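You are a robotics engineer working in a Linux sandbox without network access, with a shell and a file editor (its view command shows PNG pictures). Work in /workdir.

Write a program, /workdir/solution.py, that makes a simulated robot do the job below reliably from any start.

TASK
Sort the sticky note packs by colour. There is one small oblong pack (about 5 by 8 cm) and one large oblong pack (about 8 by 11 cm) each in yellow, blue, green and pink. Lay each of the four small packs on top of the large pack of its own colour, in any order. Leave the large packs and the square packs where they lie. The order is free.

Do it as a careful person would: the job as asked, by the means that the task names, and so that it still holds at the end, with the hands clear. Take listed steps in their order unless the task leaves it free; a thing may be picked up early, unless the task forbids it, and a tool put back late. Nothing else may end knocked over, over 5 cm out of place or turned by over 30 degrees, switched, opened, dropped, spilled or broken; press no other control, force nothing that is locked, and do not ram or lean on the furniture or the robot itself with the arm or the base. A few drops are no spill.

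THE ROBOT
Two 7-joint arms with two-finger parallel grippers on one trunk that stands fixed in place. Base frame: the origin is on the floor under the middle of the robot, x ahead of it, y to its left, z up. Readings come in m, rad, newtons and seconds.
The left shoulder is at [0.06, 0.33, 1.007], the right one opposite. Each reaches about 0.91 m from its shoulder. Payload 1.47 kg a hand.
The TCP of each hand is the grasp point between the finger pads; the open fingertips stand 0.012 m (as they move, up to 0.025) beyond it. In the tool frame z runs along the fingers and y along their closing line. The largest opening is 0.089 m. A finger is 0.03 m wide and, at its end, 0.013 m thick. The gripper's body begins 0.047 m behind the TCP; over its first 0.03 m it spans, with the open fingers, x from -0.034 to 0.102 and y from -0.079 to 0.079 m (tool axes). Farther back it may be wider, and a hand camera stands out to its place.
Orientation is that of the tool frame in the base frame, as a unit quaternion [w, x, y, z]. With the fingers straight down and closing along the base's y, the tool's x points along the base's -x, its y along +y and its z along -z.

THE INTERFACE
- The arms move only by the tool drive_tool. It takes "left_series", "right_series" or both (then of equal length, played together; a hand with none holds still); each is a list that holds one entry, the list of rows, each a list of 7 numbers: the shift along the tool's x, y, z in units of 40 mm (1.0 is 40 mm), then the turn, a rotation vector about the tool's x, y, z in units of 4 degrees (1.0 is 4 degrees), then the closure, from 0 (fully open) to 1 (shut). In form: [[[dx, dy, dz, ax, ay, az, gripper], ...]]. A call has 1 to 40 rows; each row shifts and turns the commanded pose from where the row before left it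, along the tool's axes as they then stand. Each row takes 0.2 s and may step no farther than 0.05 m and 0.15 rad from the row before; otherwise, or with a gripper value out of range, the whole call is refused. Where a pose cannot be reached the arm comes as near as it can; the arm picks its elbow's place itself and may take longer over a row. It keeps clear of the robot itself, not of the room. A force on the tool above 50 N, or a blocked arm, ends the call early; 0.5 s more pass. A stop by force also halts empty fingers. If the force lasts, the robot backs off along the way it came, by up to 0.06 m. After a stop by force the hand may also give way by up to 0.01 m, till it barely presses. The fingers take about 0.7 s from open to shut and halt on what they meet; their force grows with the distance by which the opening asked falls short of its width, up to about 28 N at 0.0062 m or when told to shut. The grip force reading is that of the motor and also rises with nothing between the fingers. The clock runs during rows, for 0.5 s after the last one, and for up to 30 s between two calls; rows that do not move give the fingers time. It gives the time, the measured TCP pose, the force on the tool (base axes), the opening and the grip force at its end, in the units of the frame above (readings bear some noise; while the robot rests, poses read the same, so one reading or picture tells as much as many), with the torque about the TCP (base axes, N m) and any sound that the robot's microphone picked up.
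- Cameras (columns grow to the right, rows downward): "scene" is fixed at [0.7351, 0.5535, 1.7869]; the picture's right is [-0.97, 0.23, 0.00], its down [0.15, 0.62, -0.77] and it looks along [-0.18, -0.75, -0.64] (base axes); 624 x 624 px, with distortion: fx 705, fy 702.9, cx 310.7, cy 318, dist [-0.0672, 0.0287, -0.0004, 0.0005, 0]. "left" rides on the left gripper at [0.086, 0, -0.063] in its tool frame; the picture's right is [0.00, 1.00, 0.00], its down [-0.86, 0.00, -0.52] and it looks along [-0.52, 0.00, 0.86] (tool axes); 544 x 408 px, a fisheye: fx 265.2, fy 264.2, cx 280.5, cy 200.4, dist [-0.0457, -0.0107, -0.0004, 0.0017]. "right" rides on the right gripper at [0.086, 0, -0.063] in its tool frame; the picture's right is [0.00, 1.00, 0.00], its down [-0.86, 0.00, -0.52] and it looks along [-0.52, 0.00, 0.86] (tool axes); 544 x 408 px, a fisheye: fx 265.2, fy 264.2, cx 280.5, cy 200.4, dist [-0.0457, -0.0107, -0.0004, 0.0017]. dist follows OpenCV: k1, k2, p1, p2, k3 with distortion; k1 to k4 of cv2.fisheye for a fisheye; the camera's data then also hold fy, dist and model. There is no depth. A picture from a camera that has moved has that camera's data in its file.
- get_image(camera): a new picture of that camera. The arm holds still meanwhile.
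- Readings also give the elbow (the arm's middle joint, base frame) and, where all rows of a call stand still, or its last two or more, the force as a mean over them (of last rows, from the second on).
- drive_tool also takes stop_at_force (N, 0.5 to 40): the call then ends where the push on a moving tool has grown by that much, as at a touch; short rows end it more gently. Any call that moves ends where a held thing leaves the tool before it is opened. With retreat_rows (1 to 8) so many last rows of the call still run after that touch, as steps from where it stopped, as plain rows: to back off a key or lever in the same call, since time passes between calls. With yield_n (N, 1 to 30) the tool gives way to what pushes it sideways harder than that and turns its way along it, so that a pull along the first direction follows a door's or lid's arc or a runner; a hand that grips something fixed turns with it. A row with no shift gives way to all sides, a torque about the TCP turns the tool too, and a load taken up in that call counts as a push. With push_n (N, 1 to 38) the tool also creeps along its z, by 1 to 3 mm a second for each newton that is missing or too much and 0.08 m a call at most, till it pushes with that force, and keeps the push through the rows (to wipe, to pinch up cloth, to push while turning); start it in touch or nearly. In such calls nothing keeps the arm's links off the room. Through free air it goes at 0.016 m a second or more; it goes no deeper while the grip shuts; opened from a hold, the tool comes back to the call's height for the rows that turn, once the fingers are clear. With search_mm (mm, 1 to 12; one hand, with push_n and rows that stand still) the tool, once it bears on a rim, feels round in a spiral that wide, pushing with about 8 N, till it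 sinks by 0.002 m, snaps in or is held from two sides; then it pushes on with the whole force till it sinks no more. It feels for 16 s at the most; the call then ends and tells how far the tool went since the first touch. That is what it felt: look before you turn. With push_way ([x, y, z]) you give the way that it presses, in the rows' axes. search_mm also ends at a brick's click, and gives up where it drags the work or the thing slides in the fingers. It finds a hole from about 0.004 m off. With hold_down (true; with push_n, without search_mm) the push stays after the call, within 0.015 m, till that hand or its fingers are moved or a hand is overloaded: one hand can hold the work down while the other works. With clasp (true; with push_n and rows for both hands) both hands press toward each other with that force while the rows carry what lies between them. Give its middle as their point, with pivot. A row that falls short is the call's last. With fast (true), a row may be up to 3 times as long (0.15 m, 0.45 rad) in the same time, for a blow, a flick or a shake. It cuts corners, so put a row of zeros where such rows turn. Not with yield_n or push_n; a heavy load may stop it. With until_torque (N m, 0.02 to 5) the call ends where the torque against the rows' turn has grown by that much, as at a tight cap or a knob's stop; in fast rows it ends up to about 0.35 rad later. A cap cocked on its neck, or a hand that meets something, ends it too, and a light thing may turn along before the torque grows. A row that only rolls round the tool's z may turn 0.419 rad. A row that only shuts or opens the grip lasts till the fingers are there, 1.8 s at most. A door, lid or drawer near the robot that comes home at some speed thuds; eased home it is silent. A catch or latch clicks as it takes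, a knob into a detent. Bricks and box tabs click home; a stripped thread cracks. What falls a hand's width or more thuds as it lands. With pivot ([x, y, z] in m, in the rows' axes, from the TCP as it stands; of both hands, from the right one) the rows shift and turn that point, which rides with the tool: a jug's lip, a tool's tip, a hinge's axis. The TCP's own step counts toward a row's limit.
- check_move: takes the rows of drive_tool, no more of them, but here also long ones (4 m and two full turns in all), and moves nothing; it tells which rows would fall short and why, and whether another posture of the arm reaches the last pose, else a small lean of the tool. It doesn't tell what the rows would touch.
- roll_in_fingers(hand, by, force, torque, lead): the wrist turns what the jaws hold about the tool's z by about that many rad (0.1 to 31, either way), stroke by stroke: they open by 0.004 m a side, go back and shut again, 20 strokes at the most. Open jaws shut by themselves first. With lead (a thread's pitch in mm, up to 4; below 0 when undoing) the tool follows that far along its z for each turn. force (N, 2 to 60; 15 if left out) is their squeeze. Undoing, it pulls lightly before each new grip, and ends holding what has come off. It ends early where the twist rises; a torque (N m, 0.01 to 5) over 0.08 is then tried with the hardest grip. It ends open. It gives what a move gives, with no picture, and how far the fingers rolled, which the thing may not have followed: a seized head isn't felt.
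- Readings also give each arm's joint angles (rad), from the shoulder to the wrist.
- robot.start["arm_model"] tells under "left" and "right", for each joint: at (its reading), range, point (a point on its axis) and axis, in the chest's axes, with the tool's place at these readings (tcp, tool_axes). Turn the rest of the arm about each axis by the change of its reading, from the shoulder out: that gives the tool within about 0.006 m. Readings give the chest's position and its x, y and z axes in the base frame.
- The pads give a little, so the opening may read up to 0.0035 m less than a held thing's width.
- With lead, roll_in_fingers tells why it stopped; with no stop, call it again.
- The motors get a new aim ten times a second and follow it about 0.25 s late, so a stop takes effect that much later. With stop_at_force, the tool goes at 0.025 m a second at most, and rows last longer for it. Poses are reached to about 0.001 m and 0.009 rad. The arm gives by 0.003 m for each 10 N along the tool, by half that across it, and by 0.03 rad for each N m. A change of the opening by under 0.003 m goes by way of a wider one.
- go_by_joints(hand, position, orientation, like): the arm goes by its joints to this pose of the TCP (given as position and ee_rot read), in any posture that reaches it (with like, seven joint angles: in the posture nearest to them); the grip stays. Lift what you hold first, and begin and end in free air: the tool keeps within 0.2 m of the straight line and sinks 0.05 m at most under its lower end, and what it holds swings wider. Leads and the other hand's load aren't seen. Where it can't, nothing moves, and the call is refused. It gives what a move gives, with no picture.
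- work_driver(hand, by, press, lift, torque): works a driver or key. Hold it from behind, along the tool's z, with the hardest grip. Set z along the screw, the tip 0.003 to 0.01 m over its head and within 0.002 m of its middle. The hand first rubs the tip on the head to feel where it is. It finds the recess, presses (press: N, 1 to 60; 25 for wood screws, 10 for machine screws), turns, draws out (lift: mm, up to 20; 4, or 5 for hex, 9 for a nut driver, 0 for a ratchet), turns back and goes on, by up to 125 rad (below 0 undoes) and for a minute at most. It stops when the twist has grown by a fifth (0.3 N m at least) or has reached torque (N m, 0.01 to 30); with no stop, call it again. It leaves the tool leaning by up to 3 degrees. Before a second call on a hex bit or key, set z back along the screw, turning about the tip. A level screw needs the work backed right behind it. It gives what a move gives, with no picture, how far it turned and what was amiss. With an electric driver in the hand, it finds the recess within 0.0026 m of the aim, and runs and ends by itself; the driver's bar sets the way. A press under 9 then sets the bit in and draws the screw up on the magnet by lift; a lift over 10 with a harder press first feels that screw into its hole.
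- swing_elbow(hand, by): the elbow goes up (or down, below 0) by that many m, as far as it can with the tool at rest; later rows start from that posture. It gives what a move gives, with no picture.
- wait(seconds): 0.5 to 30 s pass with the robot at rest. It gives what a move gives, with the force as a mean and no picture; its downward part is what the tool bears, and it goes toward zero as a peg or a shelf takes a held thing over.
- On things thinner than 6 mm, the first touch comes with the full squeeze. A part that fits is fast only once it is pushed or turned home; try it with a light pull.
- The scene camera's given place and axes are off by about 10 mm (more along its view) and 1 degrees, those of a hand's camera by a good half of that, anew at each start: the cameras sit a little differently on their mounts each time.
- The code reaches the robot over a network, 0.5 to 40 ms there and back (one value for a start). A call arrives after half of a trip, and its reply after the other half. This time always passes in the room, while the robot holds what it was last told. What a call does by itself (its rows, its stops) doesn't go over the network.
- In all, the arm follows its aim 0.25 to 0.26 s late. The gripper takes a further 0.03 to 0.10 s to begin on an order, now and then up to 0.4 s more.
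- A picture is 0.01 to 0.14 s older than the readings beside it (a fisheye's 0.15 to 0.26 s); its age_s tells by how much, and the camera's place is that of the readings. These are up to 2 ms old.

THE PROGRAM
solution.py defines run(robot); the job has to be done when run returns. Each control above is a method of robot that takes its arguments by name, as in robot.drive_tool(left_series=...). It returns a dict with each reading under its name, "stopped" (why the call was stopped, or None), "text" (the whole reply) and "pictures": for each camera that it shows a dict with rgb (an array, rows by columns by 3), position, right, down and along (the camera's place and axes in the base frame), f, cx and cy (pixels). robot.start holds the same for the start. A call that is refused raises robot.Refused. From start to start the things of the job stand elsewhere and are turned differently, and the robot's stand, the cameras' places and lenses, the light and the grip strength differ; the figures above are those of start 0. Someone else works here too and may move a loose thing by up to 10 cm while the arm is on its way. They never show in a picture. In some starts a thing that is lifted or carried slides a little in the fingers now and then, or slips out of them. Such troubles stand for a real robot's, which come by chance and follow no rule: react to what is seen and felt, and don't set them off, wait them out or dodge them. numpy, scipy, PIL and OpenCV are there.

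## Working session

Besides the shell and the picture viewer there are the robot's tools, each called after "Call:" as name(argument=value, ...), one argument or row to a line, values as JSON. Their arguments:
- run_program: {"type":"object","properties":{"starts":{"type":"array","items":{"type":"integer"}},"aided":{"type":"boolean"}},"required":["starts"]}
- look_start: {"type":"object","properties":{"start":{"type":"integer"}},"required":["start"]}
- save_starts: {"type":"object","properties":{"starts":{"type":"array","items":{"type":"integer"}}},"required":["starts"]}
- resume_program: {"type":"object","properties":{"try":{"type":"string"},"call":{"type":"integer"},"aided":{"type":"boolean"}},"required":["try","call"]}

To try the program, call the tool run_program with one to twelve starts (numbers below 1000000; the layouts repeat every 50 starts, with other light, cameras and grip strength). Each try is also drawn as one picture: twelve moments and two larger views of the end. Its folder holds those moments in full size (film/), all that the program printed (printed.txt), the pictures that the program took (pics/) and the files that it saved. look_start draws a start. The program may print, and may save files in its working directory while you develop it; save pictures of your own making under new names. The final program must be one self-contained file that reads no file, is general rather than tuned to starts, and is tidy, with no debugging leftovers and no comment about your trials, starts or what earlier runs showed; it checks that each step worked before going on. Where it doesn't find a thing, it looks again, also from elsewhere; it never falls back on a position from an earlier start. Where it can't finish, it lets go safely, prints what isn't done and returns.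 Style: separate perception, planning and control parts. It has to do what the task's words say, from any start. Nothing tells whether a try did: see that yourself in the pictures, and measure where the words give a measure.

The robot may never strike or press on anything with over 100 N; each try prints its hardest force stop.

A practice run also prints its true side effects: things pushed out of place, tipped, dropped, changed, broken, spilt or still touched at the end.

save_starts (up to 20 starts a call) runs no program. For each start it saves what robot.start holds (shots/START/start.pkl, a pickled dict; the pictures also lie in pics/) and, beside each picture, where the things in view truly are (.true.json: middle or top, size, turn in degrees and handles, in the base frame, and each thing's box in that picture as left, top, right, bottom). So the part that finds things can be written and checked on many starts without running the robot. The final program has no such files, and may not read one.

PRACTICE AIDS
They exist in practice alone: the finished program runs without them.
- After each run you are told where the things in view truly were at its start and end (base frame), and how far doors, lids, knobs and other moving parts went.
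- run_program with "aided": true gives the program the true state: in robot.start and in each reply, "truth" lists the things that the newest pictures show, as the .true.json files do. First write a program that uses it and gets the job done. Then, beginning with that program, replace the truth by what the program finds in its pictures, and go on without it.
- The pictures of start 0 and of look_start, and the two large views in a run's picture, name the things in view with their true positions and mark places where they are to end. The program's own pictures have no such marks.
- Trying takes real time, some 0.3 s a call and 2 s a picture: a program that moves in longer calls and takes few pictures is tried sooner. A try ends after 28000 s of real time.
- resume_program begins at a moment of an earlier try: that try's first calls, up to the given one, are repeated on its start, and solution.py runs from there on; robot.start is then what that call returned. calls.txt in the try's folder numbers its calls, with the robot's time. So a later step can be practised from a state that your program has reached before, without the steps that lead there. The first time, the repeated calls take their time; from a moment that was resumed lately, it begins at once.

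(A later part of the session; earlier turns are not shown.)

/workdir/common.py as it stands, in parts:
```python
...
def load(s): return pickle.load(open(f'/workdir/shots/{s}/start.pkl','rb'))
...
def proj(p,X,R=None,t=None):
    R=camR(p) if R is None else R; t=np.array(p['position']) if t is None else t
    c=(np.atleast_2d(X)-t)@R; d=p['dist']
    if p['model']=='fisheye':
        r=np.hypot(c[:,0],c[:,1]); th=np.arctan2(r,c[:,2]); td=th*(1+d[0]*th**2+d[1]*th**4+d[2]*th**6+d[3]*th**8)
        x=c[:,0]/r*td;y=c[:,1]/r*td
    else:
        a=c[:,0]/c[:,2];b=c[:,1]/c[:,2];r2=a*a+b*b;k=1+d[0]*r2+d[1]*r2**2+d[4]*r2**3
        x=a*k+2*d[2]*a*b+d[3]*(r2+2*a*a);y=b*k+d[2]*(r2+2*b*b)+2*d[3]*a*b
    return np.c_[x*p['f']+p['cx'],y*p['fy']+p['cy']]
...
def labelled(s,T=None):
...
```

```bash
mkdir -p /workdir/src && cd /workdir && cat > src/a_head.py <<'E'
"""Lay each small sticky note pack on the large pack of its own colour.

Perception  finds the packs and the shelf in the pictures and keeps a map of them.
Planning    picks hands, grasps and paths that are in reach and clear of the room.
Control     moves the arms, checks every step and recovers from slips.

Lengths are in m and angles in rad, in the base frame, unless noted.
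"""
import itertools
from dataclasses import dataclass, replace

import cv2
import numpy as np
from scipy.optimize import least_squares, linprog
from scipy.spatial.transform import Rotation

HANDS = ("left", "right")
COLOURS = ("yellow", "blue", "green", "pink")
UP = np.array([0.0, 0.0, 1.0])
DEG = np.pi / 180

# The packs: length and width of the coloured top, thickness, and how far the wrapper stands out.
SIZES = {"small": (0.076, 0.051), "square": (0.076, 0.076), "large": (0.102, 0.076)}
THICKNESS = 0.010
WRAPPER = 0.002
BACKING = 0.007
NOMINAL_COUNTER_HEIGHT = 0.92

# The gripper, in the tool frame.
MAX_OPENING = 0.089
FINGER_HALF_WIDTH = 0.015
FINGER_THICKNESS = 0.013
GRIP_WIDTH = SIZES["small"][1] + 2 * WRAPPER


def wrap(angle, period=2 * np.pi):
    return (angle + period / 2) % period - period / 2


def direction(angle):
    return np.array([np.cos(angle), np.sin(angle)])


def bearing(vector):
    return np.arctan2(vector[..., 1], vector[..., 0])


def turned(heading, roll=0.0, pitch=0.0):
    """Axes turned about the vertical, then about their own x, then about their own y."""
    angles = np.stack(np.broadcast_arrays(heading, roll, pitch), axis=-1)
    return Rotation.from_euler("ZXY", angles).as_matrix()


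def fingertip_reach(opening):
    """How far the fingertips stand beyond the TCP; they swing forward as they close."""
    link = 0.055
    sine = 0.645 - (MAX_OPENING - opening) / 2 / link
    return 0.0125 + link * (np.sqrt(1 - sine ** 2) - 0.764)


def box_points(xs, ys, zs):
    return np.array(list(itertools.product(xs, ys, zs)), float)
E
cat > src/b_perception.py <<'E'


# ======================================================================================
# Perception
# ======================================================================================

OTHER, GLARE, UNSEEN = len(COLOURS), len(COLOURS) + 1, len(COLOURS) + 2
CORNER_SIGNS = np.array([[1, 1], [-1, 1], [-1, -1], [1, -1]], float)


@dataclass(eq=False)
class Pack:
    """A pack; its pose is the middle of its top face, then heading, roll and pitch."""
    colour: str
    kind: str
    pose: np.ndarray
    grain: float = np.inf       # size of a pixel on it in the picture that gave the pose

    @property
    def xy(self):
        return self.pose[:2]

    @property
    def heading(self):
        return self.pose[3]

    @property
    def axes(self):
        return turned(*self.pose[3:])

    @property
    def half(self):
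        return np.array(SIZES[self.kind]) / 2

    def on_top(self, local):
        """Points of the top face's plane, given along the pack's length and width."""
        return self.pose[:3] + local @ self.axes[:, :2].T

    def corners(self, margin=0.0):
        return self.on_top(CORNER_SIGNS * (self.half + margin))

    def grid(self, inset=0.004, count=9):
        steps = np.linspace(-1, 1, count)
        return self.on_top(np.array(list(itertools.product(steps, steps))) * (self.half - inset))

    def local(self, points):
        """Points in the pack's own frame."""
        return (points - self.pose[:3]) @ self.axes

    def at(self, pose):
        return replace(self, pose=np.array(pose, float))

    def overlap(self, other, margin=0.0):
        """Corners of the area that both packs cover, seen from above."""
        if np.linalg.norm(self.xy - other.xy) > 0.13 + 2 * margin:
            return np.zeros((0, 2))
        outlines = [np.float32(1000 * (p.corners(margin)[:, :2] - self.xy)) for p in (self, other)]
        area, polygon = cv2.intersectConvexConvex(*outlines)
        return polygon.reshape(-1, 2) / 1000 + self.xy if area > 1 else np.zeros((0, 2))


def label_pixels(rgb):
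    """The pack colour, OTHER or GLARE, for each pixel of a white-balanced picture."""
    hue, saturation, value = cv2.split(cv2.cvtColor(cv2.GaussianBlur(rgb, (3, 3), 0.7), cv2.COLOR_RGB2HSV))
    chroma = saturation * value
    labels = np.full(hue.shape, OTHER, np.uint8)
    labels[value > 0.78] = GLARE
    rules = {
        "green": (hue > 62) & (hue < 150) & (saturation > 0.11) & (chroma > 0.06),
        "yellow": (hue > 38) & (hue < 70) & (saturation > 0.33 + np.clip(hue - 58, 0, None) / 80) & (chroma > 0.11),
        "blue": (hue > 170) & (hue < 218) & (saturation > 0.17) & (chroma > 0.105),
        "pink": ((hue > 330) | (hue < 20)) & (saturation > 0.14) & (chroma > 0.09),
    }
    for colour, rule in rules.items():
        labels[rule & (value > 0.22)] = COLOURS.index(colour)
    return labels


def white_balanced(rgb):
    """The picture with its colour cast taken out, judged by the greyish surfaces."""
    rgb = rgb.astype(np.float32) / 255
    pixels = cv2.blur(rgb, (5, 5))[::4, ::4].reshape(-1, 3)
    top, low = pixels.max(1), pixels.min(1)
    grey = pixels[(top > 0.15) & (top < 0.9) & (top - low < 0.35 * top)]
    if len(grey) < 100:
        return rgb
    cast = np.median(grey / grey.mean(1, keepdims=True), axis=0)
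    gain = 1 + (1 / cast - 1) * np.clip((1 - rgb.min(2, keepdims=True)) / 0.15, 0, 1)
    return np.clip(rgb * gain, 0, 1).astype(np.float32)


@dataclass(eq=False)
class Mount:
    """How a camera truly sits, against its given place, and how far bright edges bloom (px)."""
    turn: tuple = (0.0, 0.0, 0.0)
    shift: tuple = (0.0, 0.0, 0.0)
    bloom: float = 0.0


class View:
    """One picture with its camera's geometry."""

    def __init__(self, picture, mount, tool=None, opening=None):
        self.rgb = white_balanced(picture["rgb"])
        self.focal = np.array([picture["f"], picture.get("fy", picture["f"])], float)
        self.centre = np.array([picture["cx"], picture["cy"]], float)
        self.dist = np.array(picture.get("dist", np.zeros(5)), float)
        self.fisheye = picture.get("model") == "fisheye"
        self.given_place = np.array(picture["position"], float)
        u, _, vt = np.linalg.svd(np.array([picture["right"], picture["down"], picture["along"]]).T)
        self.given_axes = u @ vt
        self.set_mount(mount)
        self.labels = label_pixels(self.rgb)
        if self.fisheye:
            self._hide_lens_rim()
        if tool is not None:
            self._hide_gripper(*tool, opening)

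    def set_mount(self, mount):
        self.mount = mount
        self.axes = self.given_axes @ Rotation.from_rotvec(mount.turn).as_matrix()
        self.place = self.given_place + self.given_axes @ mount.shift

    def _hide_lens_rim(self):
        rows, columns = np.indices(self.labels.shape)
        radius = np.hypot(columns - self.centre[0], rows - self.centre[1])
        self.labels[radius > 0.97 * self.focal[0]] = UNSEEN

    def _hide_gripper(self, position, axes, opening):
        inner, tip = opening / 2, fingertip_reach(opening)
        parts = [box_points([-0.038, 0.038], [y, y + 0.02], [-0.06, -0.036]) for y in np.arange(-0.06, 0.05, 0.02)]
        for side in (-1, 1):
            parts.append(box_points([-0.016, 0.016], side * np.array([inner, inner + 0.015]), [-0.03, tip + 0.001]))
            parts.append(box_points([-0.02, 0.02], side * np.array([inner - 0.004, inner + 0.03]), [-0.045, tip - 0.03]))
            parts.append(box_points([-0.012, 0.012], side * np.array([inner, 0.09]), [-0.06, -0.025]))
        for part in parts:
            outline = cv2.convexHull(np.int32(self.project(position + part @ axes.T)))
            cv2.fillConvexPoly(self.labels, outline, UNSEEN)
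            cv2.polylines(self.labels, [outline], True, UNSEEN, 3)

    def _distort(self, flat):
        k1, k2, p1, p2, k3 = self.dist
        x, y = flat[..., 0], flat[..., 1]
        r2 = x * x + y * y
        gain = 1 + r2 * (k1 + r2 * (k2 + r2 * k3))
        return np.stack([x * gain + 2 * p1 * x * y + p2 * (r2 + 2 * x * x),
                         y * gain + p1 * (r2 + 2 * y * y) + 2 * p2 * x * y], axis=-1)

    def _fisheye_gain(self, angle):
        return np.polyval([*self.dist[3::-1], 1.0], angle ** 2)

    def project(self, points):
        seen = (points - self.place) @ self.axes
        if self.fisheye:
            radius = np.maximum(np.linalg.norm(seen[..., :2], axis=-1, keepdims=True), 1e-9)
            angle = np.minimum(np.arctan2(radius, seen[..., 2:]), 1.6)
            flat = seen[..., :2] / radius * angle * self._fisheye_gain(angle)
        else:
            flat = self._distort(np.clip(seen[..., :2] / np.maximum(seen[..., 2:], 1e-3), -1.5, 1.5))
        return flat * self.focal + self.centre

    def rays(self, pixels):
        """Unit rays through pixels, in the camera's own axes."""
        flat = (pixels - self.centre) / self.focal
        if self.fisheye:
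            radius = np.maximum(np.linalg.norm(flat, axis=-1, keepdims=True), 1e-9)
            angle = radius
            for _ in range(10):
                angle = np.minimum(radius / self._fisheye_gain(angle), 1.6)
            return np.concatenate([flat / radius * np.sin(angle), np.cos(angle)], axis=-1)
        guess = flat
        for _ in range(10):
            guess = guess + flat - self._distort(guess)
        rays = np.concatenate([guess, np.ones_like(guess[..., :1])], axis=-1)
        return rays / np.linalg.norm(rays, axis=-1, keepdims=True)

    def on_level(self, pixels, height):
        """Where the rays through pixels meet a level plane."""
        rays = self.rays(pixels) @ self.axes.T
        return self.place + rays * (height - self.place[2]) / np.minimum(rays[..., 2:], -0.02)

    def sample(self, points):
        """Colours and labels at points in space."""
        pixels = self.project(points).astype(np.float32)
        maps = pixels.reshape(-1, pixels.shape[-2], 2)
        colours = cv2.remap(self.rgb, maps, None, cv2.INTER_LINEAR, borderMode=cv2.BORDER_REPLICATE)
        labels = cv2.remap(self.labels, maps, None, cv2.INTER_NEAREST, borderValue=UNSEEN)
        return colours.reshape(points.shape), labels.reshape(points.shape[:-1])

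    def grain(self, point):
        """Length that one pixel covers on a level surface at this point, the worse way."""
        offset = point - self.place
        return (offset @ offset) / max(-offset[2], 1e-3) / self.focal[0]


# ---- fitting a pack's pose to the edges of its top face ------------------------------

EDGE_SAMPLES = 10
LEVEL = np.array([0.02, 0.02, 1e-4, 0.3, 1e-3, 1e-3])       # how far a fit may stray from its guess
LOOSE = np.array([0.02, 0.02, 0.003, 0.3, 0.07, 0.07])


@dataclass
class Edges:
    """Points found on a pack's outline in one view."""
    view: View
    rays: np.ndarray        # in the camera's axes
    sides: np.ndarray       # the side that each ray belongs to
    visible: np.ndarray     # how many samples of each side were in sight

    def misfit(self, pack):
        """How far outside the pack's outline each point lies, in pixels."""
        corners = (pack.corners() - self.view.place) @ self.view.axes
        normals = np.cross(corners, np.roll(corners, -1, axis=0))
        normals /= np.linalg.norm(normals, axis=1, keepdims=True)
        return np.sum(normals[self.sides] * self.rays, axis=1) * self.view.focal[0] - self.view.mount.bloom

    def backing(self, pack):
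        """How many samples of each side agree with the pose."""
        return np.bincount(self.sides[np.abs(self.misfit(pack)) < 1.2], minlength=4)


def find_edges(view, pack, reach, covers=()):
    """Search across each side of the top face, from the inside, for the first clear change of colour."""
    grain = np.linalg.norm(pack.pose[:3] - view.place) / view.focal[0]
    step = grain / 2
    count = int(max(reach / step, 4)) + 4
    across = np.arange(-count, count + 1) * step
    starts = CORNER_SIGNS * pack.half
    spans = np.roll(starts, -1, axis=0) - starts
    along = spans / np.linalg.norm(spans, axis=1, keepdims=True)
    outward = np.stack([along[:, 1], -along[:, 0]], axis=1)
    feet = starts[:, None] + np.linspace(0.08, 0.92, EDGE_SAMPLES)[None, :, None] * spans[:, None]
    lines = feet[:, :, None] + across[None, None, :, None] * outward[:, None, None]
    samples = [view.sample(pack.on_top(lines + shift * along[:, None, None])) for shift in (0, -0.0015, 0.0015)]
    colours, labels = np.mean([s[0] for s in samples], axis=0), samples[0][1]

    in_sight = (labels[:, :, count - 4:count + 5] != UNSEEN).all(axis=2)
    for cover in covers:
        in_sight &= ~hidden_by(view, cover, pack.on_top(feet))
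    change = np.linalg.norm(colours[:, :, 2:] - colours[:, :, :-2], axis=3)
    change /= np.linalg.norm(colours[:, :, :count].mean(axis=2), axis=2)[..., None] + 0.05
    middle = change[:, :, 1:-1]
    peaks = (middle >= change[:, :, :-2]) & (middle > change[:, :, 2:])
    peaks &= middle > np.maximum(0.3 * middle.max(axis=2, keepdims=True), 0.018)
    inside = np.isin(labels, (COLOURS.index(pack.colour), GLARE))
    peaks[:, :, :2] = False
    peaks[:, :, 2:] &= inside[:, :, :-6] & (labels[:, :, 6:] != UNSEEN)

    sides, spots = np.nonzero(in_sight & peaks.any(axis=2))
    first = peaks[sides, spots].argmax(axis=1)
    before, peak, after = (change[sides, spots, first + k] for k in range(3))
    offset = across[first + 2] + step * (before - after) / (2 * (before - 2 * peak + after) - 1e-9)
    points = pack.on_top(feet[sides, spots] + offset[:, None] * outward[sides])
    rays = (points - view.place) @ view.axes
    return Edges(view, rays / np.linalg.norm(rays, axis=1, keepdims=True), sides, in_sight.sum(axis=1))


def hidden_by(view, cover, points):
    """Which points the camera cannot see because another pack is in the way."""
    eye, targets = cover.local(view.place), cover.local(points)
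    hidden = np.zeros(points.shape[:-1], bool)
    for level in (0.0, -THICKNESS):
        share = (eye[2] - level) / np.maximum(eye[2] - targets[..., 2], 1e-6)
        crossing = eye[:2] + share[..., None] * (targets[..., :2] - eye[:2])
        hidden |= (share < 1.02) & (np.abs(crossing) < cover.half + 0.004).all(axis=-1)
    return hidden


@dataclass
class Fit:
    pack: Pack
    edges: Edges
    backing: np.ndarray

    @property
    def agreement(self):
        return self.backing.sum() / max(self.edges.visible.sum(), 1)

    @property
    def complete(self):
        """All four sides were found, so the pack's size is beyond doubt."""
        return self.agreement > 0.7 and self.backing.min() >= 3

    @property
    def firm(self):
        """Enough of the outline was found to fix the pose of a pack of known size."""
        sides = self.backing >= 3
        return self.agreement > 0.6 and sides.sum() >= 3 and self.backing.sum() >= 18


def fit_pack(view, guess, leeway, covers=(), reaches=(0.006, 0.003, 0.0015)):
    """Move a guessed pack until its outline lies on the edges in the picture."""
    pack = guess
    for reach in reaches:
        edges = find_edges(view, pack, reach, covers)
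        if len(edges.sides) < 8:
            break
        tolerance = max(0.5, 0.25 * reach / view.grain(pack.pose[:3]))

        def residuals(stray):
            misfit = edges.misfit(guess.at(guess.pose + stray * leeway)) / tolerance
            return np.r_[np.sign(misfit) * np.sqrt(np.log1p(misfit ** 2)), stray]

        stray = least_squares(residuals, (pack.pose - guess.pose) / leeway, method="lm", max_nfev=100,
                              xtol=1e-4, ftol=1e-4).x
        pack = guess.at(guess.pose + stray * leeway)
    pack = replace(pack, grain=view.grain(pack.pose[:3]))
    return Fit(pack, edges, edges.backing(pack))


# ---- searching for packs -------------------------------------------------------------

CELL = 0.0015


def level_grid(centre, height, half, cell, heading=0.0):
    steps = np.arange(-round(half / cell), round(half / cell) + 1) * cell
    u, v = np.meshgrid(steps, steps)
    axes = turned(heading)
    return np.r_[centre[:2], height] + u[..., None] * axes[:, 0] + v[..., None] * axes[:, 1]


class Patch:
    """A part of a view, redrawn as seen from straight above, for finding rectangles of one colour."""

    def __init__(self, view, colour, centre, height, half):
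        self.colour = colour
        self.points = level_grid(centre, height, half, CELL)
        self.rgb, self.labels = view.sample(self.points)
        self.own = self.labels == COLOURS.index(colour)
        self.free = self.own.copy()                         # not yet put down to any pack
        self.fresh_edges = np.ones(self.own.shape, bool)    # not on the outline of a known pack
        self.view = view
        self.span = int(np.clip(round(view.grain(np.r_[centre[:2], height]) / CELL), 1, 3))

    def explain(self, pack):
        """Put down to a known pack the area that it covers in the picture."""
        top = pack.corners()
        outlines = []
        for corners in (top, np.r_[top, top - THICKNESS * pack.axes[:, 2]]):
            rays = corners - self.view.place
            spots = self.view.place + rays * (self.points[0, 0, 2] - self.view.place[2]) / rays[:, 2:]
            outlines.append(cv2.convexHull(np.int32(np.round((spots - self.points[0, 0])[:, :2] / CELL))))
        mask = np.zeros(self.own.shape, np.uint8)
        cv2.fillConvexPoly(mask, outlines[1], 1)
        cv2.polylines(mask, outlines[1:], True, 1, 2 * self.span + 1)
        self.free &= mask == 0
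        cv2.fillConvexPoly(mask, outlines[0], 0)
        cv2.polylines(mask, outlines, True, 1, 2 * self.span + 1)
        self.fresh_edges &= mask == 0

    def free_area(self):
        return cv2.erode(self.free.astype(np.uint8), np.ones((3, 3), np.uint8)).sum() * CELL ** 2

    def best_rectangles(self, kinds):
        """For each kind, the pose whose outline lies on edges and whose inside has the colour."""
        size = self.own.shape[0]
        worth = np.select([self.free, self.own, self.labels == OTHER], [0.25, 0.0, -1.5], -0.15)
        layers = np.dstack([worth, self.fresh_edges, self.labels != UNSEEN, self.free]).astype(np.float32)
        brightness = np.linalg.norm(np.median(self.rgb[self.own], axis=0))
        best = {kind: (-np.inf, None) for kind in kinds}
        for heading in np.arange(0, 90, 4) * DEG:
            warp = cv2.getRotationMatrix2D(((size - 1) / 2,) * 2, heading / DEG, 1)
            rgb = cv2.warpAffine(self.rgb, warp, (size, size), borderMode=cv2.BORDER_REPLICATE)
            worth, fresh, seen, free = cv2.split(cv2.warpAffine(layers, warp, (size, size), borderValue=(-1, 0, 0, 0)))
            edges = []
            for axis in (1, 0):
                step = np.roll(rgb, self.span, axis) - np.roll(rgb, -self.span, axis)
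                contrast = np.sqrt(np.einsum("ijk,ijk->ij", step, step)) / brightness
                edges.append(np.where(seen > 0.99, contrast / (contrast + 0.12) * (0.4 + 0.6 * fresh), 0.3))
            for kind, crosswise in itertools.product(kinds, (0, 1)):
                dx, dy = np.roll(np.round(np.array(SIZES[kind]) / 2 / CELL).astype(int), crosswise)
                upright = cv2.blur(edges[0].astype(np.float32), (1, 2 * dy - 3))
                level = cv2.blur(edges[1].astype(np.float32), (2 * dx - 3, 1))
                score = (np.roll(upright, dx, 1) + np.roll(upright, -dx, 1)
                         + np.roll(level, dy, 0) + np.roll(level, -dy, 0)) / 4
                score += cv2.blur(worth, (2 * dx - 3, 2 * dy - 3))
                score = score[dy:size - dy, dx:size - dx]
                row, column = np.unravel_index(score.argmax(), score.shape)
                if score[row, column] > best[kind][0]:
                    offset = (np.array([column + dx, row + dy, 0]) - [(size - 1) / 2, (size - 1) / 2, 0]) * CELL
                    middle = self.points[size // 2, size // 2] + turned(heading) @ offset
                    pose = np.r_[middle, heading + crosswise * np.pi / 2, 0, 0]
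                    best[kind] = (score[row, column], Pack(self.colour, kind, pose))
        return [pack for score, pack in sorted(best.values(), key=lambda entry: -entry[0]) if score > 0.15]


def colour_blobs(view, height, max_grain):
    """Colour, middle and half size of each patch of pack colour that could lie on the counter."""
    for index, colour in enumerate(COLOURS):
        mask = cv2.morphologyEx(np.uint8(view.labels == index), cv2.MORPH_OPEN, np.ones((3, 3), np.uint8))
        for outline in cv2.findContours(mask, cv2.RETR_EXTERNAL, cv2.CHAIN_APPROX_NONE)[0]:
            spots = view.on_level(outline[:, 0].astype(float), height)
            low, high = spots.min(axis=0), spots.max(axis=0)
            middle, half = (low + high) / 2, (high - low).max() / 2
            area = cv2.contourArea(np.float32(spots[:, :2]))
            if area > 5e-4 and half < 0.16 and view.grain(middle) < max_grain:
                yield colour, middle, half


def detect_packs(view, height, known=(), max_grain=0.006):
    """Fits of the packs in a view that the known ones do not account for."""
    found = []
    for colour, middle, half in colour_blobs(view, height, max_grain):
        patch = Patch(view, colour, middle, height, max(half + 0.03, 0.085))
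        patch.free &= (np.abs(patch.points - middle)[..., :2] < half + 0.01).all(axis=2)
        for pack in [*known, *(fit.pack for fit in found)]:
            if np.linalg.norm(pack.xy - middle[:2]) < 0.3:
                patch.explain(pack)
        while patch.free_area() > 4e-4:
            area = patch.free_area()
            fits = (fit_pack(view, guess, LOOSE if guess.kind == "small" else LEVEL)
                    for guess in patch.best_rectangles(SIZES))
            fit = next((fit for fit in fits if fit.complete), None)
            if fit is None:
                break
            patch.explain(fit.pack)
            if patch.free_area() > area - 3e-4:
                break
            found.append(fit)
    return found
E
cat > t_detect.py <<'E'
import sys,time
from common import *
exec(open('src/a_head.py').read()+open('src/b_perception.py').read())
def qR(q): return Rotation.from_quat([*q[1:],q[0]]).as_matrix()
for s in map(int,sys.argv[1:]):
    d=load(s);T=labelled(s);out=f'{s}:';seen=set()
    for cam in ['scene','left','right']:
        t0=time.time()
        v=View(d['pictures'][cam],Mount(),*( ((np.array(d[cam+'_position']),qR(d[cam+'_ee_rot'])),d[cam+'_opening']) if cam!='scene' else ()))
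        F=detect_packs(v,0.93);bad=[];es=[]
        for f in F:
            p=f.pack;m=min(T,key=lambda t:np.hypot(*(p.xy-t['centre'][:2]))+(.03 if t['colour']!=p.colour else 0));e=np.hypot(*(p.xy-m['centre'][:2]))
            if e<.055 and (m['kind'],m['colour'])==(p.kind,p.colour): es.append(e);seen.add((p.kind,p.colour))
            elif p.kind!='square' or (e<.04): bad.append(f"{p.kind}-{p.colour}{p.xy.round(2)}a{f.agreement:.2f}")
        out+=f" {cam} {len(F)} e{max(es,default=0)*1000:.0f} {time.time()-t0:.1f}s {bad or ''}"
    print(out,'MISS',[(k,c) for k in('small','large') for c in COLOURS if (k,c) not in seen])
E
python3 t_detect.py $(seq 0 29)
```

```text
0: scene 23 e32 8.8s ['small-pink[ 0.29 -0.49]a0.85', 'small-pink[ 0.29 -0.52]a0.80', 'small-pink[ 0.14 -0.66]a0.75', 'small-pink[ 0.15 -0.64]a0.75', 'small-pink[ 0.18 -0.98]a0.88', 'small-pink[ 0.21 -0.97]a0.85', 'small-pink[ 0.3  -1.04]a0.72', 'small-pink[-0.06 -0.88]a0.72'] left 1 e10 0.3s  right 7 e18 4.6s ['small-pink[ 0.36 -0.78]a0.82', 'small-pink[ 0.18 -0.65]a0.78'] MISS []
1: scene 14 e13 5.4s ['small-pink[ 0.62 -0.3 ]a0.80'] left 8 e10 4.9s ['small-pink[ 0.42 -0.04]a0.75'] right 3 e0 4.1s ['small-pink[ 0.44 -0.2 ]a0.78', 'small-pink[ 0.43 -0.05]a0.80', 'small-pink[ 0.47 -0.08]a0.72'] MISS []
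2: scene 21 e33 6.5s ['small-pink[ 0.41 -0.29]a0.97', 'small-pink[ 0.44 -0.26]a0.75', 'small-pink[ 0.31 -0.56]a0.95', 'small-pink[ 0.33 -0.51]a0.78', 'small-pink[-0.04 -0.92]a0.72'] left 2 e10 1.0s  right 4 e7 2.8s  MISS []
3: scene 15 e23 3.5s ['large-pink[ 0.82 -0.27]a0.75', 'small-pink[ 0.68 -0.3 ]a0.90', 'small-pink[ 0.7  -0.26]a0.82'] left 8 e28 3.4s  right 4 e12 4.5s ['small-pink[ 0.41 -0.23]a0.75'] MISS []
4: scene 17 e52 4.4s ['small-yellow[0.56 0.86]a0.85', 'small-yellow[0.69 0.53]a0.85', 'small-pink[ 0.66 -0.03]a0.82', 'small-pink[ 0.62 -0.35]a0.85'] left 10 e12 3.8s ['small-pink[0.42 0.06]a0.82', 'small-pink[0.41 0.09]a0.72'] right 5 e6 3.9s ['large-pink[0.65 0.01]a0.80', 'small-pink[ 0.4  -0.06]a0.82', 'small-pink[ 0.45 -0.08]a0.72', 'small-pink[ 0.43 -0.1 ]a0.72'] MISS [('large', 'green')]
5: scene 13 e32 4.0s  left 2 e7 1.3s  right 7 e6 3.0s ['small-pink[ 0.36 -0.08]a0.75', 'small-pink[ 0.36 -0.11]a0.75'] MISS []
6: scene 13 e22 3.3s  left 12 e12 3.1s  right 2 e8 2.6s ['small-pink[ 0.4  -0.05]a0.72'] MISS [('large', 'green')]
7: scene 15 e18 3.2s  left 5 e12 1.7s ['small-pink[0.28 0.18]a0.82'] right 6 e5 2.2s  MISS []
8: scene 15 e32 3.1s ['small-blue[0.42 0.99]a0.82', 'small-pink[0.41 0.85]a0.75'] left 5 e26 3.9s ['small-green[0.4  0.72]a0.82'] right 7 e9 3.6s ['small-pink[ 0.4  -0.23]a0.85', 'small-pink[ 0.41 -0.09]a0.75', 'small-pink[ 0.38 -0.06]a0.72'] MISS []
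9: scene 14 e14 3.6s ['small-yellow[0.64 0.56]a0.82'] left 11 e11 3.1s  right 4 e4 2.3s  MISS []
10: scene 14 e40 2.2s  left 1 e12 0.3s  right 10 e14 3.0s ['small-yellow[ 0.76 -0.42]a0.82', 'small-pink[ 0.18 -0.67]a0.72', 'small-pink[ 0.2  -0.65]a0.80', 'small-pink[ 0.17 -0.7 ]a0.75'] MISS []
11: scene 14 e21 3.6s ['small-pink[ 0.56 -0.25]a0.75'] left 9 e17 3.0s  right 3 e12 3.1s  MISS []
12: scene 15 e36 3.9s ['small-pink[ 0.53 -0.24]a0.90'] left 9 e8 2.8s  right 6 e21 4.0s ['small-pink[ 0.35 -0.09]a0.78'] MISS []
13: scene 15 e44 4.9s  left 3 e5 2.9s  right 5 e6 4.8s ['small-pink[ 0.38 -0.1 ]a0.72'] MISS []
14: scene 15 e17 5.4s  left 4 e10 4.9s  right 8 e35 7.2s ['small-pink[ 0.51 -0.38]a0.78'] MISS []
15: scene 14 e41 3.5s  left 10 e14 4.8s  right 5 e9 4.5s ['small-pink[ 0.41 -0.08]a0.80'] MISS []
16: scene 12 e41 3.9s  left 11 e11 4.4s ['small-pink[ 0.38 -0.15]a0.82', 'small-pink[0.38 0.01]a0.88'] right 0 e0 3.6s  MISS []
17: scene 16 e15 4.4s  left 0 e0 1.3s  right 6 e11 4.3s ['small-pink[ 0.44 -0.69]a0.75', 'small-pink[ 0.24 -0.6 ]a0.75', 'small-pink[ 0.23 -0.63]a0.72'] MISS []
18: scene 15 e16 5.4s ['small-yellow[0.69 0.55]a0.88', 'small-pink[ 0.61 -0.25]a0.72'] left 11 e12 5.0s  right 4 e4 3.2s ['small-green[0.57 0.13]a0.82', 'small-pink[ 0.44 -0.07]a0.78'] MISS []
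19: scene 16 e18 5.7s ['small-yellow[0.64 0.56]a0.82', 'small-pink[ 0.55 -0.26]a0.75'] left 10 e8 5.5s  right 7 e18 5.9s ['small-yellow[0.62 0.53]a0.88', 'small-pink[ 0.41 -0.08]a0.75'] MISS []
20: scene 12 e12 5.5s  left 8 e28 4.5s ['small-yellow[0.57 0.56]a0.85'] right 5 e9 4.4s ['square-yellow[0.63 0.4 ]a0.89', 'small-pink[ 0.36 -0.1 ]a0.78'] MISS []
21: scene 14 e19 5.0s ['small-yellow[0.57 0.56]a0.88'] left 6 e9 2.2s ['small-pink[0.3  0.23]a0.78'] right 8 e20 3.3s ['small-yellow[0.57 0.54]a0.85', 'small-pink[ 0.66 -0.58]a0.82'] MISS []
22: scene 17 e11 4.5s ['small-yellow[0.58 0.56]a0.82', 'small-pink[ 0.53 -0.26]a0.88'] left 5 e7 2.1s ['small-pink[0.28 0.18]a0.85', 'small-pink[0.29 0.15]a0.80'] right 5 e10 2.9s ['small-pink[ 0.35 -0.07]a0.88'] MISS []
23: scene 14 e20 3.0s  left 11 e19 4.1s ['small-pink[0.4  0.01]a0.75', 'small-pink[ 0.44 -0.03]a0.72'] right 5 e11 4.1s ['small-pink[ 0.42 -0.05]a0.75', 'small-pink[ 0.47 -0.1 ]a0.75', 'small-pink[ 0.43 -0.1 ]a0.72', 'small-pink[ 0.45 -0.06]a0.78'] MISS []
24: scene 15 e24 4.0s ['small-green[0.47 0.14]a0.78'] left 9 e16 4.3s  right 6 e19 4.6s ['small-yellow[0.57 0.54]a0.88', 'small-pink[ 0.35 -0.08]a0.80'] MISS []
25: scene 13 e49 2.6s ['small-yellow[ 0.52 -0.66]a0.82'] left 1 e10 0.7s  right 6 e13 1.9s  MISS [('large', 'yellow'), ('large', 'green'), ('large', 'pink')]
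26: scene 15 e23 4.7s ['small-pink[ 0.16 -0.94]a0.90'] left 1 e12 0.8s  right 10 e12 2.7s ['small-yellow[ 0.77 -0.4 ]a0.87', 'small-pink[ 0.37 -0.77]a0.82'] MISS []
27: scene 16 e12 2.8s  left 5 e6 1.8s ['small-pink[0.28 0.21]a0.82', 'small-pink[0.34 0.14]a0.75'] right 3 e11 2.3s  MISS []
28: scene 16 e10 6.5s ['small-yellow[0.63 0.56]a0.82', 'small-pink[ 0.54 -0.26]a0.78'] left 10 e18 6.6s  right 8 e9 5.4s ['small-pink[ 0.38 -0.22]a0.72', 'small-pink[ 0.37 -0.05]a0.80', 'small-pink[ 0.41 -0.1 ]a0.72', 'small-pink[ 0.39 -0.06]a0.82'] MISS []
29: scene 6 e30 4.6s ['small-yellow[ 0.76 -0.5 ]a0.82', 'large-pink[ 0.32 -0.87]a0.72'] left 4 e10 1.4s ['small-pink[ 0.21 -0.4 ]a0.88'] right 4 e19 2.9s  MISS [('large', 'yellow'), ('large', 'blue'), ('large', 'green')]
```

```bash
cd /workdir && python3 - <<'E'
import re
s=open('src/a_head.py').read()
s=s.replace('''    angles = np.stack(np.broadcast_arrays(heading, roll, pitch), axis=-1)
    return Rotation.from_euler("ZXY", angles).as_matrix()
''','''    angles = np.array(np.broadcast_arrays(heading, roll, pitch), float)
    (ch, cr, cp), (sh, sr, sp) = np.cos(angles), np.sin(angles)
    axes = np.array([[ch * cp - sh * sr * sp, -sh * cr, ch * sp + sh * sr * cp],
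                     [sh * cp + ch * sr * sp, ch * cr, sh * sp - ch * sr * cp],
                     [-cr * sp, sr, cr * cp]])
    return axes.transpose(*range(2, axes.ndim), 0, 1)
''')
open('src/a_head.py','w').write(s)
s=open('src/b_perception.py').read()
s=s.replace('''(saturation > 0.14) & (chroma > 0.09),''','''(saturation > 0.14) & (saturation < 0.56) & (chroma > 0.1),''')
s=s.replace('''        normals = np.cross(corners, np.roll(corners, -1, axis=0))
        normals /= np.linalg.norm(normals, axis=1, keepdims=True)
''','''        a, b = corners, corners[[1, 2, 3, 0]]
        normals = a[:, [1, 2, 0]] * b[:, [2, 0, 1]] - a[:, [2, 0, 1]] * b[:, [1, 2, 0]]
        normals /= np.sqrt((normals ** 2).sum(axis=1, keepdims=True))
''')
s=s.replace('''LEVEL = np.array([0.02, 0.02, 1e-4, 0.3, 1e-3, 1e-3])       # how far a fit may stray from its guess
LOOSE = np.array([0.02, 0.02, 0.003, 0.3, 0.07, 0.07])
''','''# How far a fit may stray from its guess: on the counter, level at a doubtful height, or leaning on something.
FLAT = np.array([0.02, 0.02, 1e-4, 0.3, 1e-3, 1e-3])
LEVEL = np.array([0.05, 0.05, 0.008, 0.3, 0.012, 0.012])
LEANING = np.array([0.02, 0.02, 0.003, 0.3, 0.07, 0.07])
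''')
s=s.replace('''    visible: np.ndarray     # how many samples of each side were in sight
''','''    open: np.ndarray        # for each ray, whether the counter shows beyond it, not another pack
    visible: np.ndarray     # how many samples of each side were in sight
''')
s=s.replace('''    def backing(self, pack):
        """How many samples of each side agree with the pose."""
        return np.bincount(self.sides[np.abs(self.misfit(pack)) < 1.2], minlength=4)
''','')
s=s.replace('''    return Edges(view, rays / np.linalg.norm(rays, axis=1, keepdims=True), sides, in_sight.sum(axis=1))
''','''    beyond = labels[sides, spots, np.minimum(first + 7, 2 * count)]
    return Edges(view, rays / np.linalg.norm(rays, axis=1, keepdims=True), sides,
                 (beyond >= OTHER) | (beyond == COLOURS.index(pack.colour)), in_sight.sum(axis=1))
''')
a=s.index('@dataclass\nclass Fit:');b=s.index('def fit_pack')
s=s[:a]+'''class Fit:
    """A pack's pose together with the evidence for it."""

    def __init__(self, pack, edges):
        self.pack, self.edges = pack, edges
        agrees = np.abs(edges.misfit(pack)) < 1.2
        support = np.bincount(edges.sides[agrees], minlength=4)
        self.agreement = support.sum() / max(edges.visible.sum(), 1)
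        # Firm: enough of the outline shows to fix the pose of a pack of known size.
        self.firm = self.agreement > 0.6 and (support >= 3).sum() >= 3 and support.sum() >= 18
        # Complete: all four sides show against the counter, so the size is beyond doubt too.
        self.complete = self.agreement > 0.7 and np.bincount(edges.sides[agrees & edges.open], minlength=4).min() >= 4


'''+s[b:]
s=s.replace("return Fit(pack, edges, edges.backing(pack))","return Fit(pack, edges)")
s=s.replace('''            fits = (fit_pack(view, guess, LOOSE if guess.kind == "small" else LEVEL)
                    for guess in patch.best_rectangles(SIZES))
''','''            fits = (fit_pack(view, guess, leeway) for guess in patch.best_rectangles(SIZES)
                    for leeway in ([LEVEL, LEANING] if guess.kind == "small" else [LEVEL]))
''')
open('src/b_perception.py','w').write(s)
E
cat > devlib.py <<'E'
from common import *
import time,sys,os,glob
exec(''.join(open(f).read() for f in sorted(glob.glob('/workdir/src/[a-e]_*.py'))))
def qR(q): return Rotation.from_quat([*q[1:],q[0]]).as_matrix()
BGR={'yellow':(0,255,255),'green':(0,255,0),'blue':(255,80,0),'pink':(255,0,255)}
def overlay(v,packs,k=1,labels=False):
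    im=np.uint8(v.rgb[:,:,::-1]*255)
    if labels: im=np.uint8([BGR[c] for c in COLOURS]+[(40,40,40),(255,255,255),(0,0,120)])[v.labels]//2+im//2
    im=cv2.resize(im,None,fx=k,fy=k,interpolation=cv2.INTER_CUBIC)
    for p in packs:
        c=p.corners();pts=np.concatenate([np.linspace(c[i],c[(i+1)%4],8) for i in range(4)])
        u=(v.project(pts)+.5)*k-.5
        cv2.polylines(im,[np.int32(u*16)],True,(0,0,255),1,cv2.LINE_AA,4)
        cv2.putText(im,p.kind[:2],tuple(np.int32(u.mean(0))-[7,-3]),0,.4,(0,0,0))
    return im
def startview(d,cam): return View(d['pictures'][cam],Mount(),*( ((np.array(d[cam+'_position']),qR(d[cam+'_ee_rot'])),d[cam+'_opening']) if cam!='scene' else ()))
E
cat > t_detect.py <<'E'
from devlib import *
for s in map(int,sys.argv[1:]):
    d=load(s);T=labelled(s);out=f'{s}:';seen=set();t0=time.time()
    for cam in ['scene','left','right']:
        v=startview(d,cam)
        F=detect_packs(v,0.93);bad=[];es=[]
        for f in F:
            p=f.pack;m=min(T,key=lambda t:np.hypot(*(p.xy-t['centre'][:2]))+(.03 if t['colour']!=p.colour else 0));e=np.hypot(*(p.xy-m['centre'][:2]))
            if e<.07 and (m['kind'],m['colour'])==(p.kind,p.colour): es.append(e);seen.add((p.kind,p.colour))
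            elif p.kind!='square' or (e<.04): bad.append(f"{p.kind[:2]}-{p.colour[0]}{p.xy.round(2)}a{f.agreement:.2f}")
        out+=f" {cam[0]}{len(F)} {bad or ''}"
        if cam=='scene': cv2.imwrite(f'view/det{s}.png',overlay(v,[f.pack for f in F],labels=True))
    print(out,[k[0]+c[0] for k in('small','large') for c in COLOURS if (k,c) not in seen],f'{time.time()-t0:.0f}s')
E
export OMP_NUM_THREADS=1 OPENBLAS_NUM_THREADS=1; python3 t_detect.py $(seq 0 14) > /tmp/a & python3 t_detect.py $(seq 15 29) >/tmp/b; wait; cat /tmp/a /tmp/b
python3 -c "
import cv2,numpy as np
cv2.imwrite('view/z.png',np.hstack([cv2.imread(f'view/det{s}.png') for s in (4,25,29)]))"
```

```text
0: s15  l1  r6 ['sm-y[ 0.77 -0.41]a0.85'] ['sb'] 10s
1: s13 ['sm-p[ 0.62 -0.3 ]a0.80'] l6  r0  ['sb'] 10s
2: s15  l2  r4  ['sb'] 8s
3: s13  l7  r3  [] 12s
4: s15 ['sm-y[0.56 0.87]a0.85'] l7  r3 ['la-p[0.63 0.01]a0.90'] ['sb'] 10s
5: s12  l3  r5 ['sm-y[0.57 0.53]a0.90'] ['sb'] 9s
6: s13  l12  r2  [] 12s
7: s14  l4  r5  ['sb'] 10s
8: s12  l8  r3  [] 12s
9: s12  l10  r4  [] 12s
10: s14  l1  r5  [] 7s
11: s12  l8  r3  ['sb'] 13s
12: s13  l9  r5 ['sm-y[0.56 0.53]a0.88'] [] 16s
13: s14  l3  r4  ['sb'] 11s
14: s14  l4  r5  ['sb'] 13s
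15: s14  l9  r4  [] 10s
16: s13  l9  r1  [] 8s
17: s15  l0  r4  ['sb'] 7s
18: s13 ['sm-y[0.69 0.55]a0.90'] l9  r2  ['sb'] 11s
19: s13  l10  r5 ['sm-y[0.61 0.53]a0.88'] ['sb'] 12s
20: s12  l9 ['sm-y[0.57 0.56]a0.85'] r3  [] 11s
21: s13 ['sm-y[0.57 0.56]a0.90'] l5  r7 ['sm-y[0.56 0.53]a0.85', 'sq-g[0.64 0.12]a0.82'] ['sb'] 8s
22: s14  l4  r4  ['sb'] 10s
23: s13  l9  r2  ['sb'] 9s
24: s13  l9 ['sm-y[0.58 0.56]a0.85'] r5 ['sm-y[0.56 0.54]a0.88'] [] 12s
25: s13  l1  r6  ['sb', 'lp'] 7s
26: s13  l1  r8  ['sb'] 11s
27: s15  l4  r3  ['sb'] 7s
28: s13  l11  r3  [] 16s
29: s13  l3  r5  [] 10s
```

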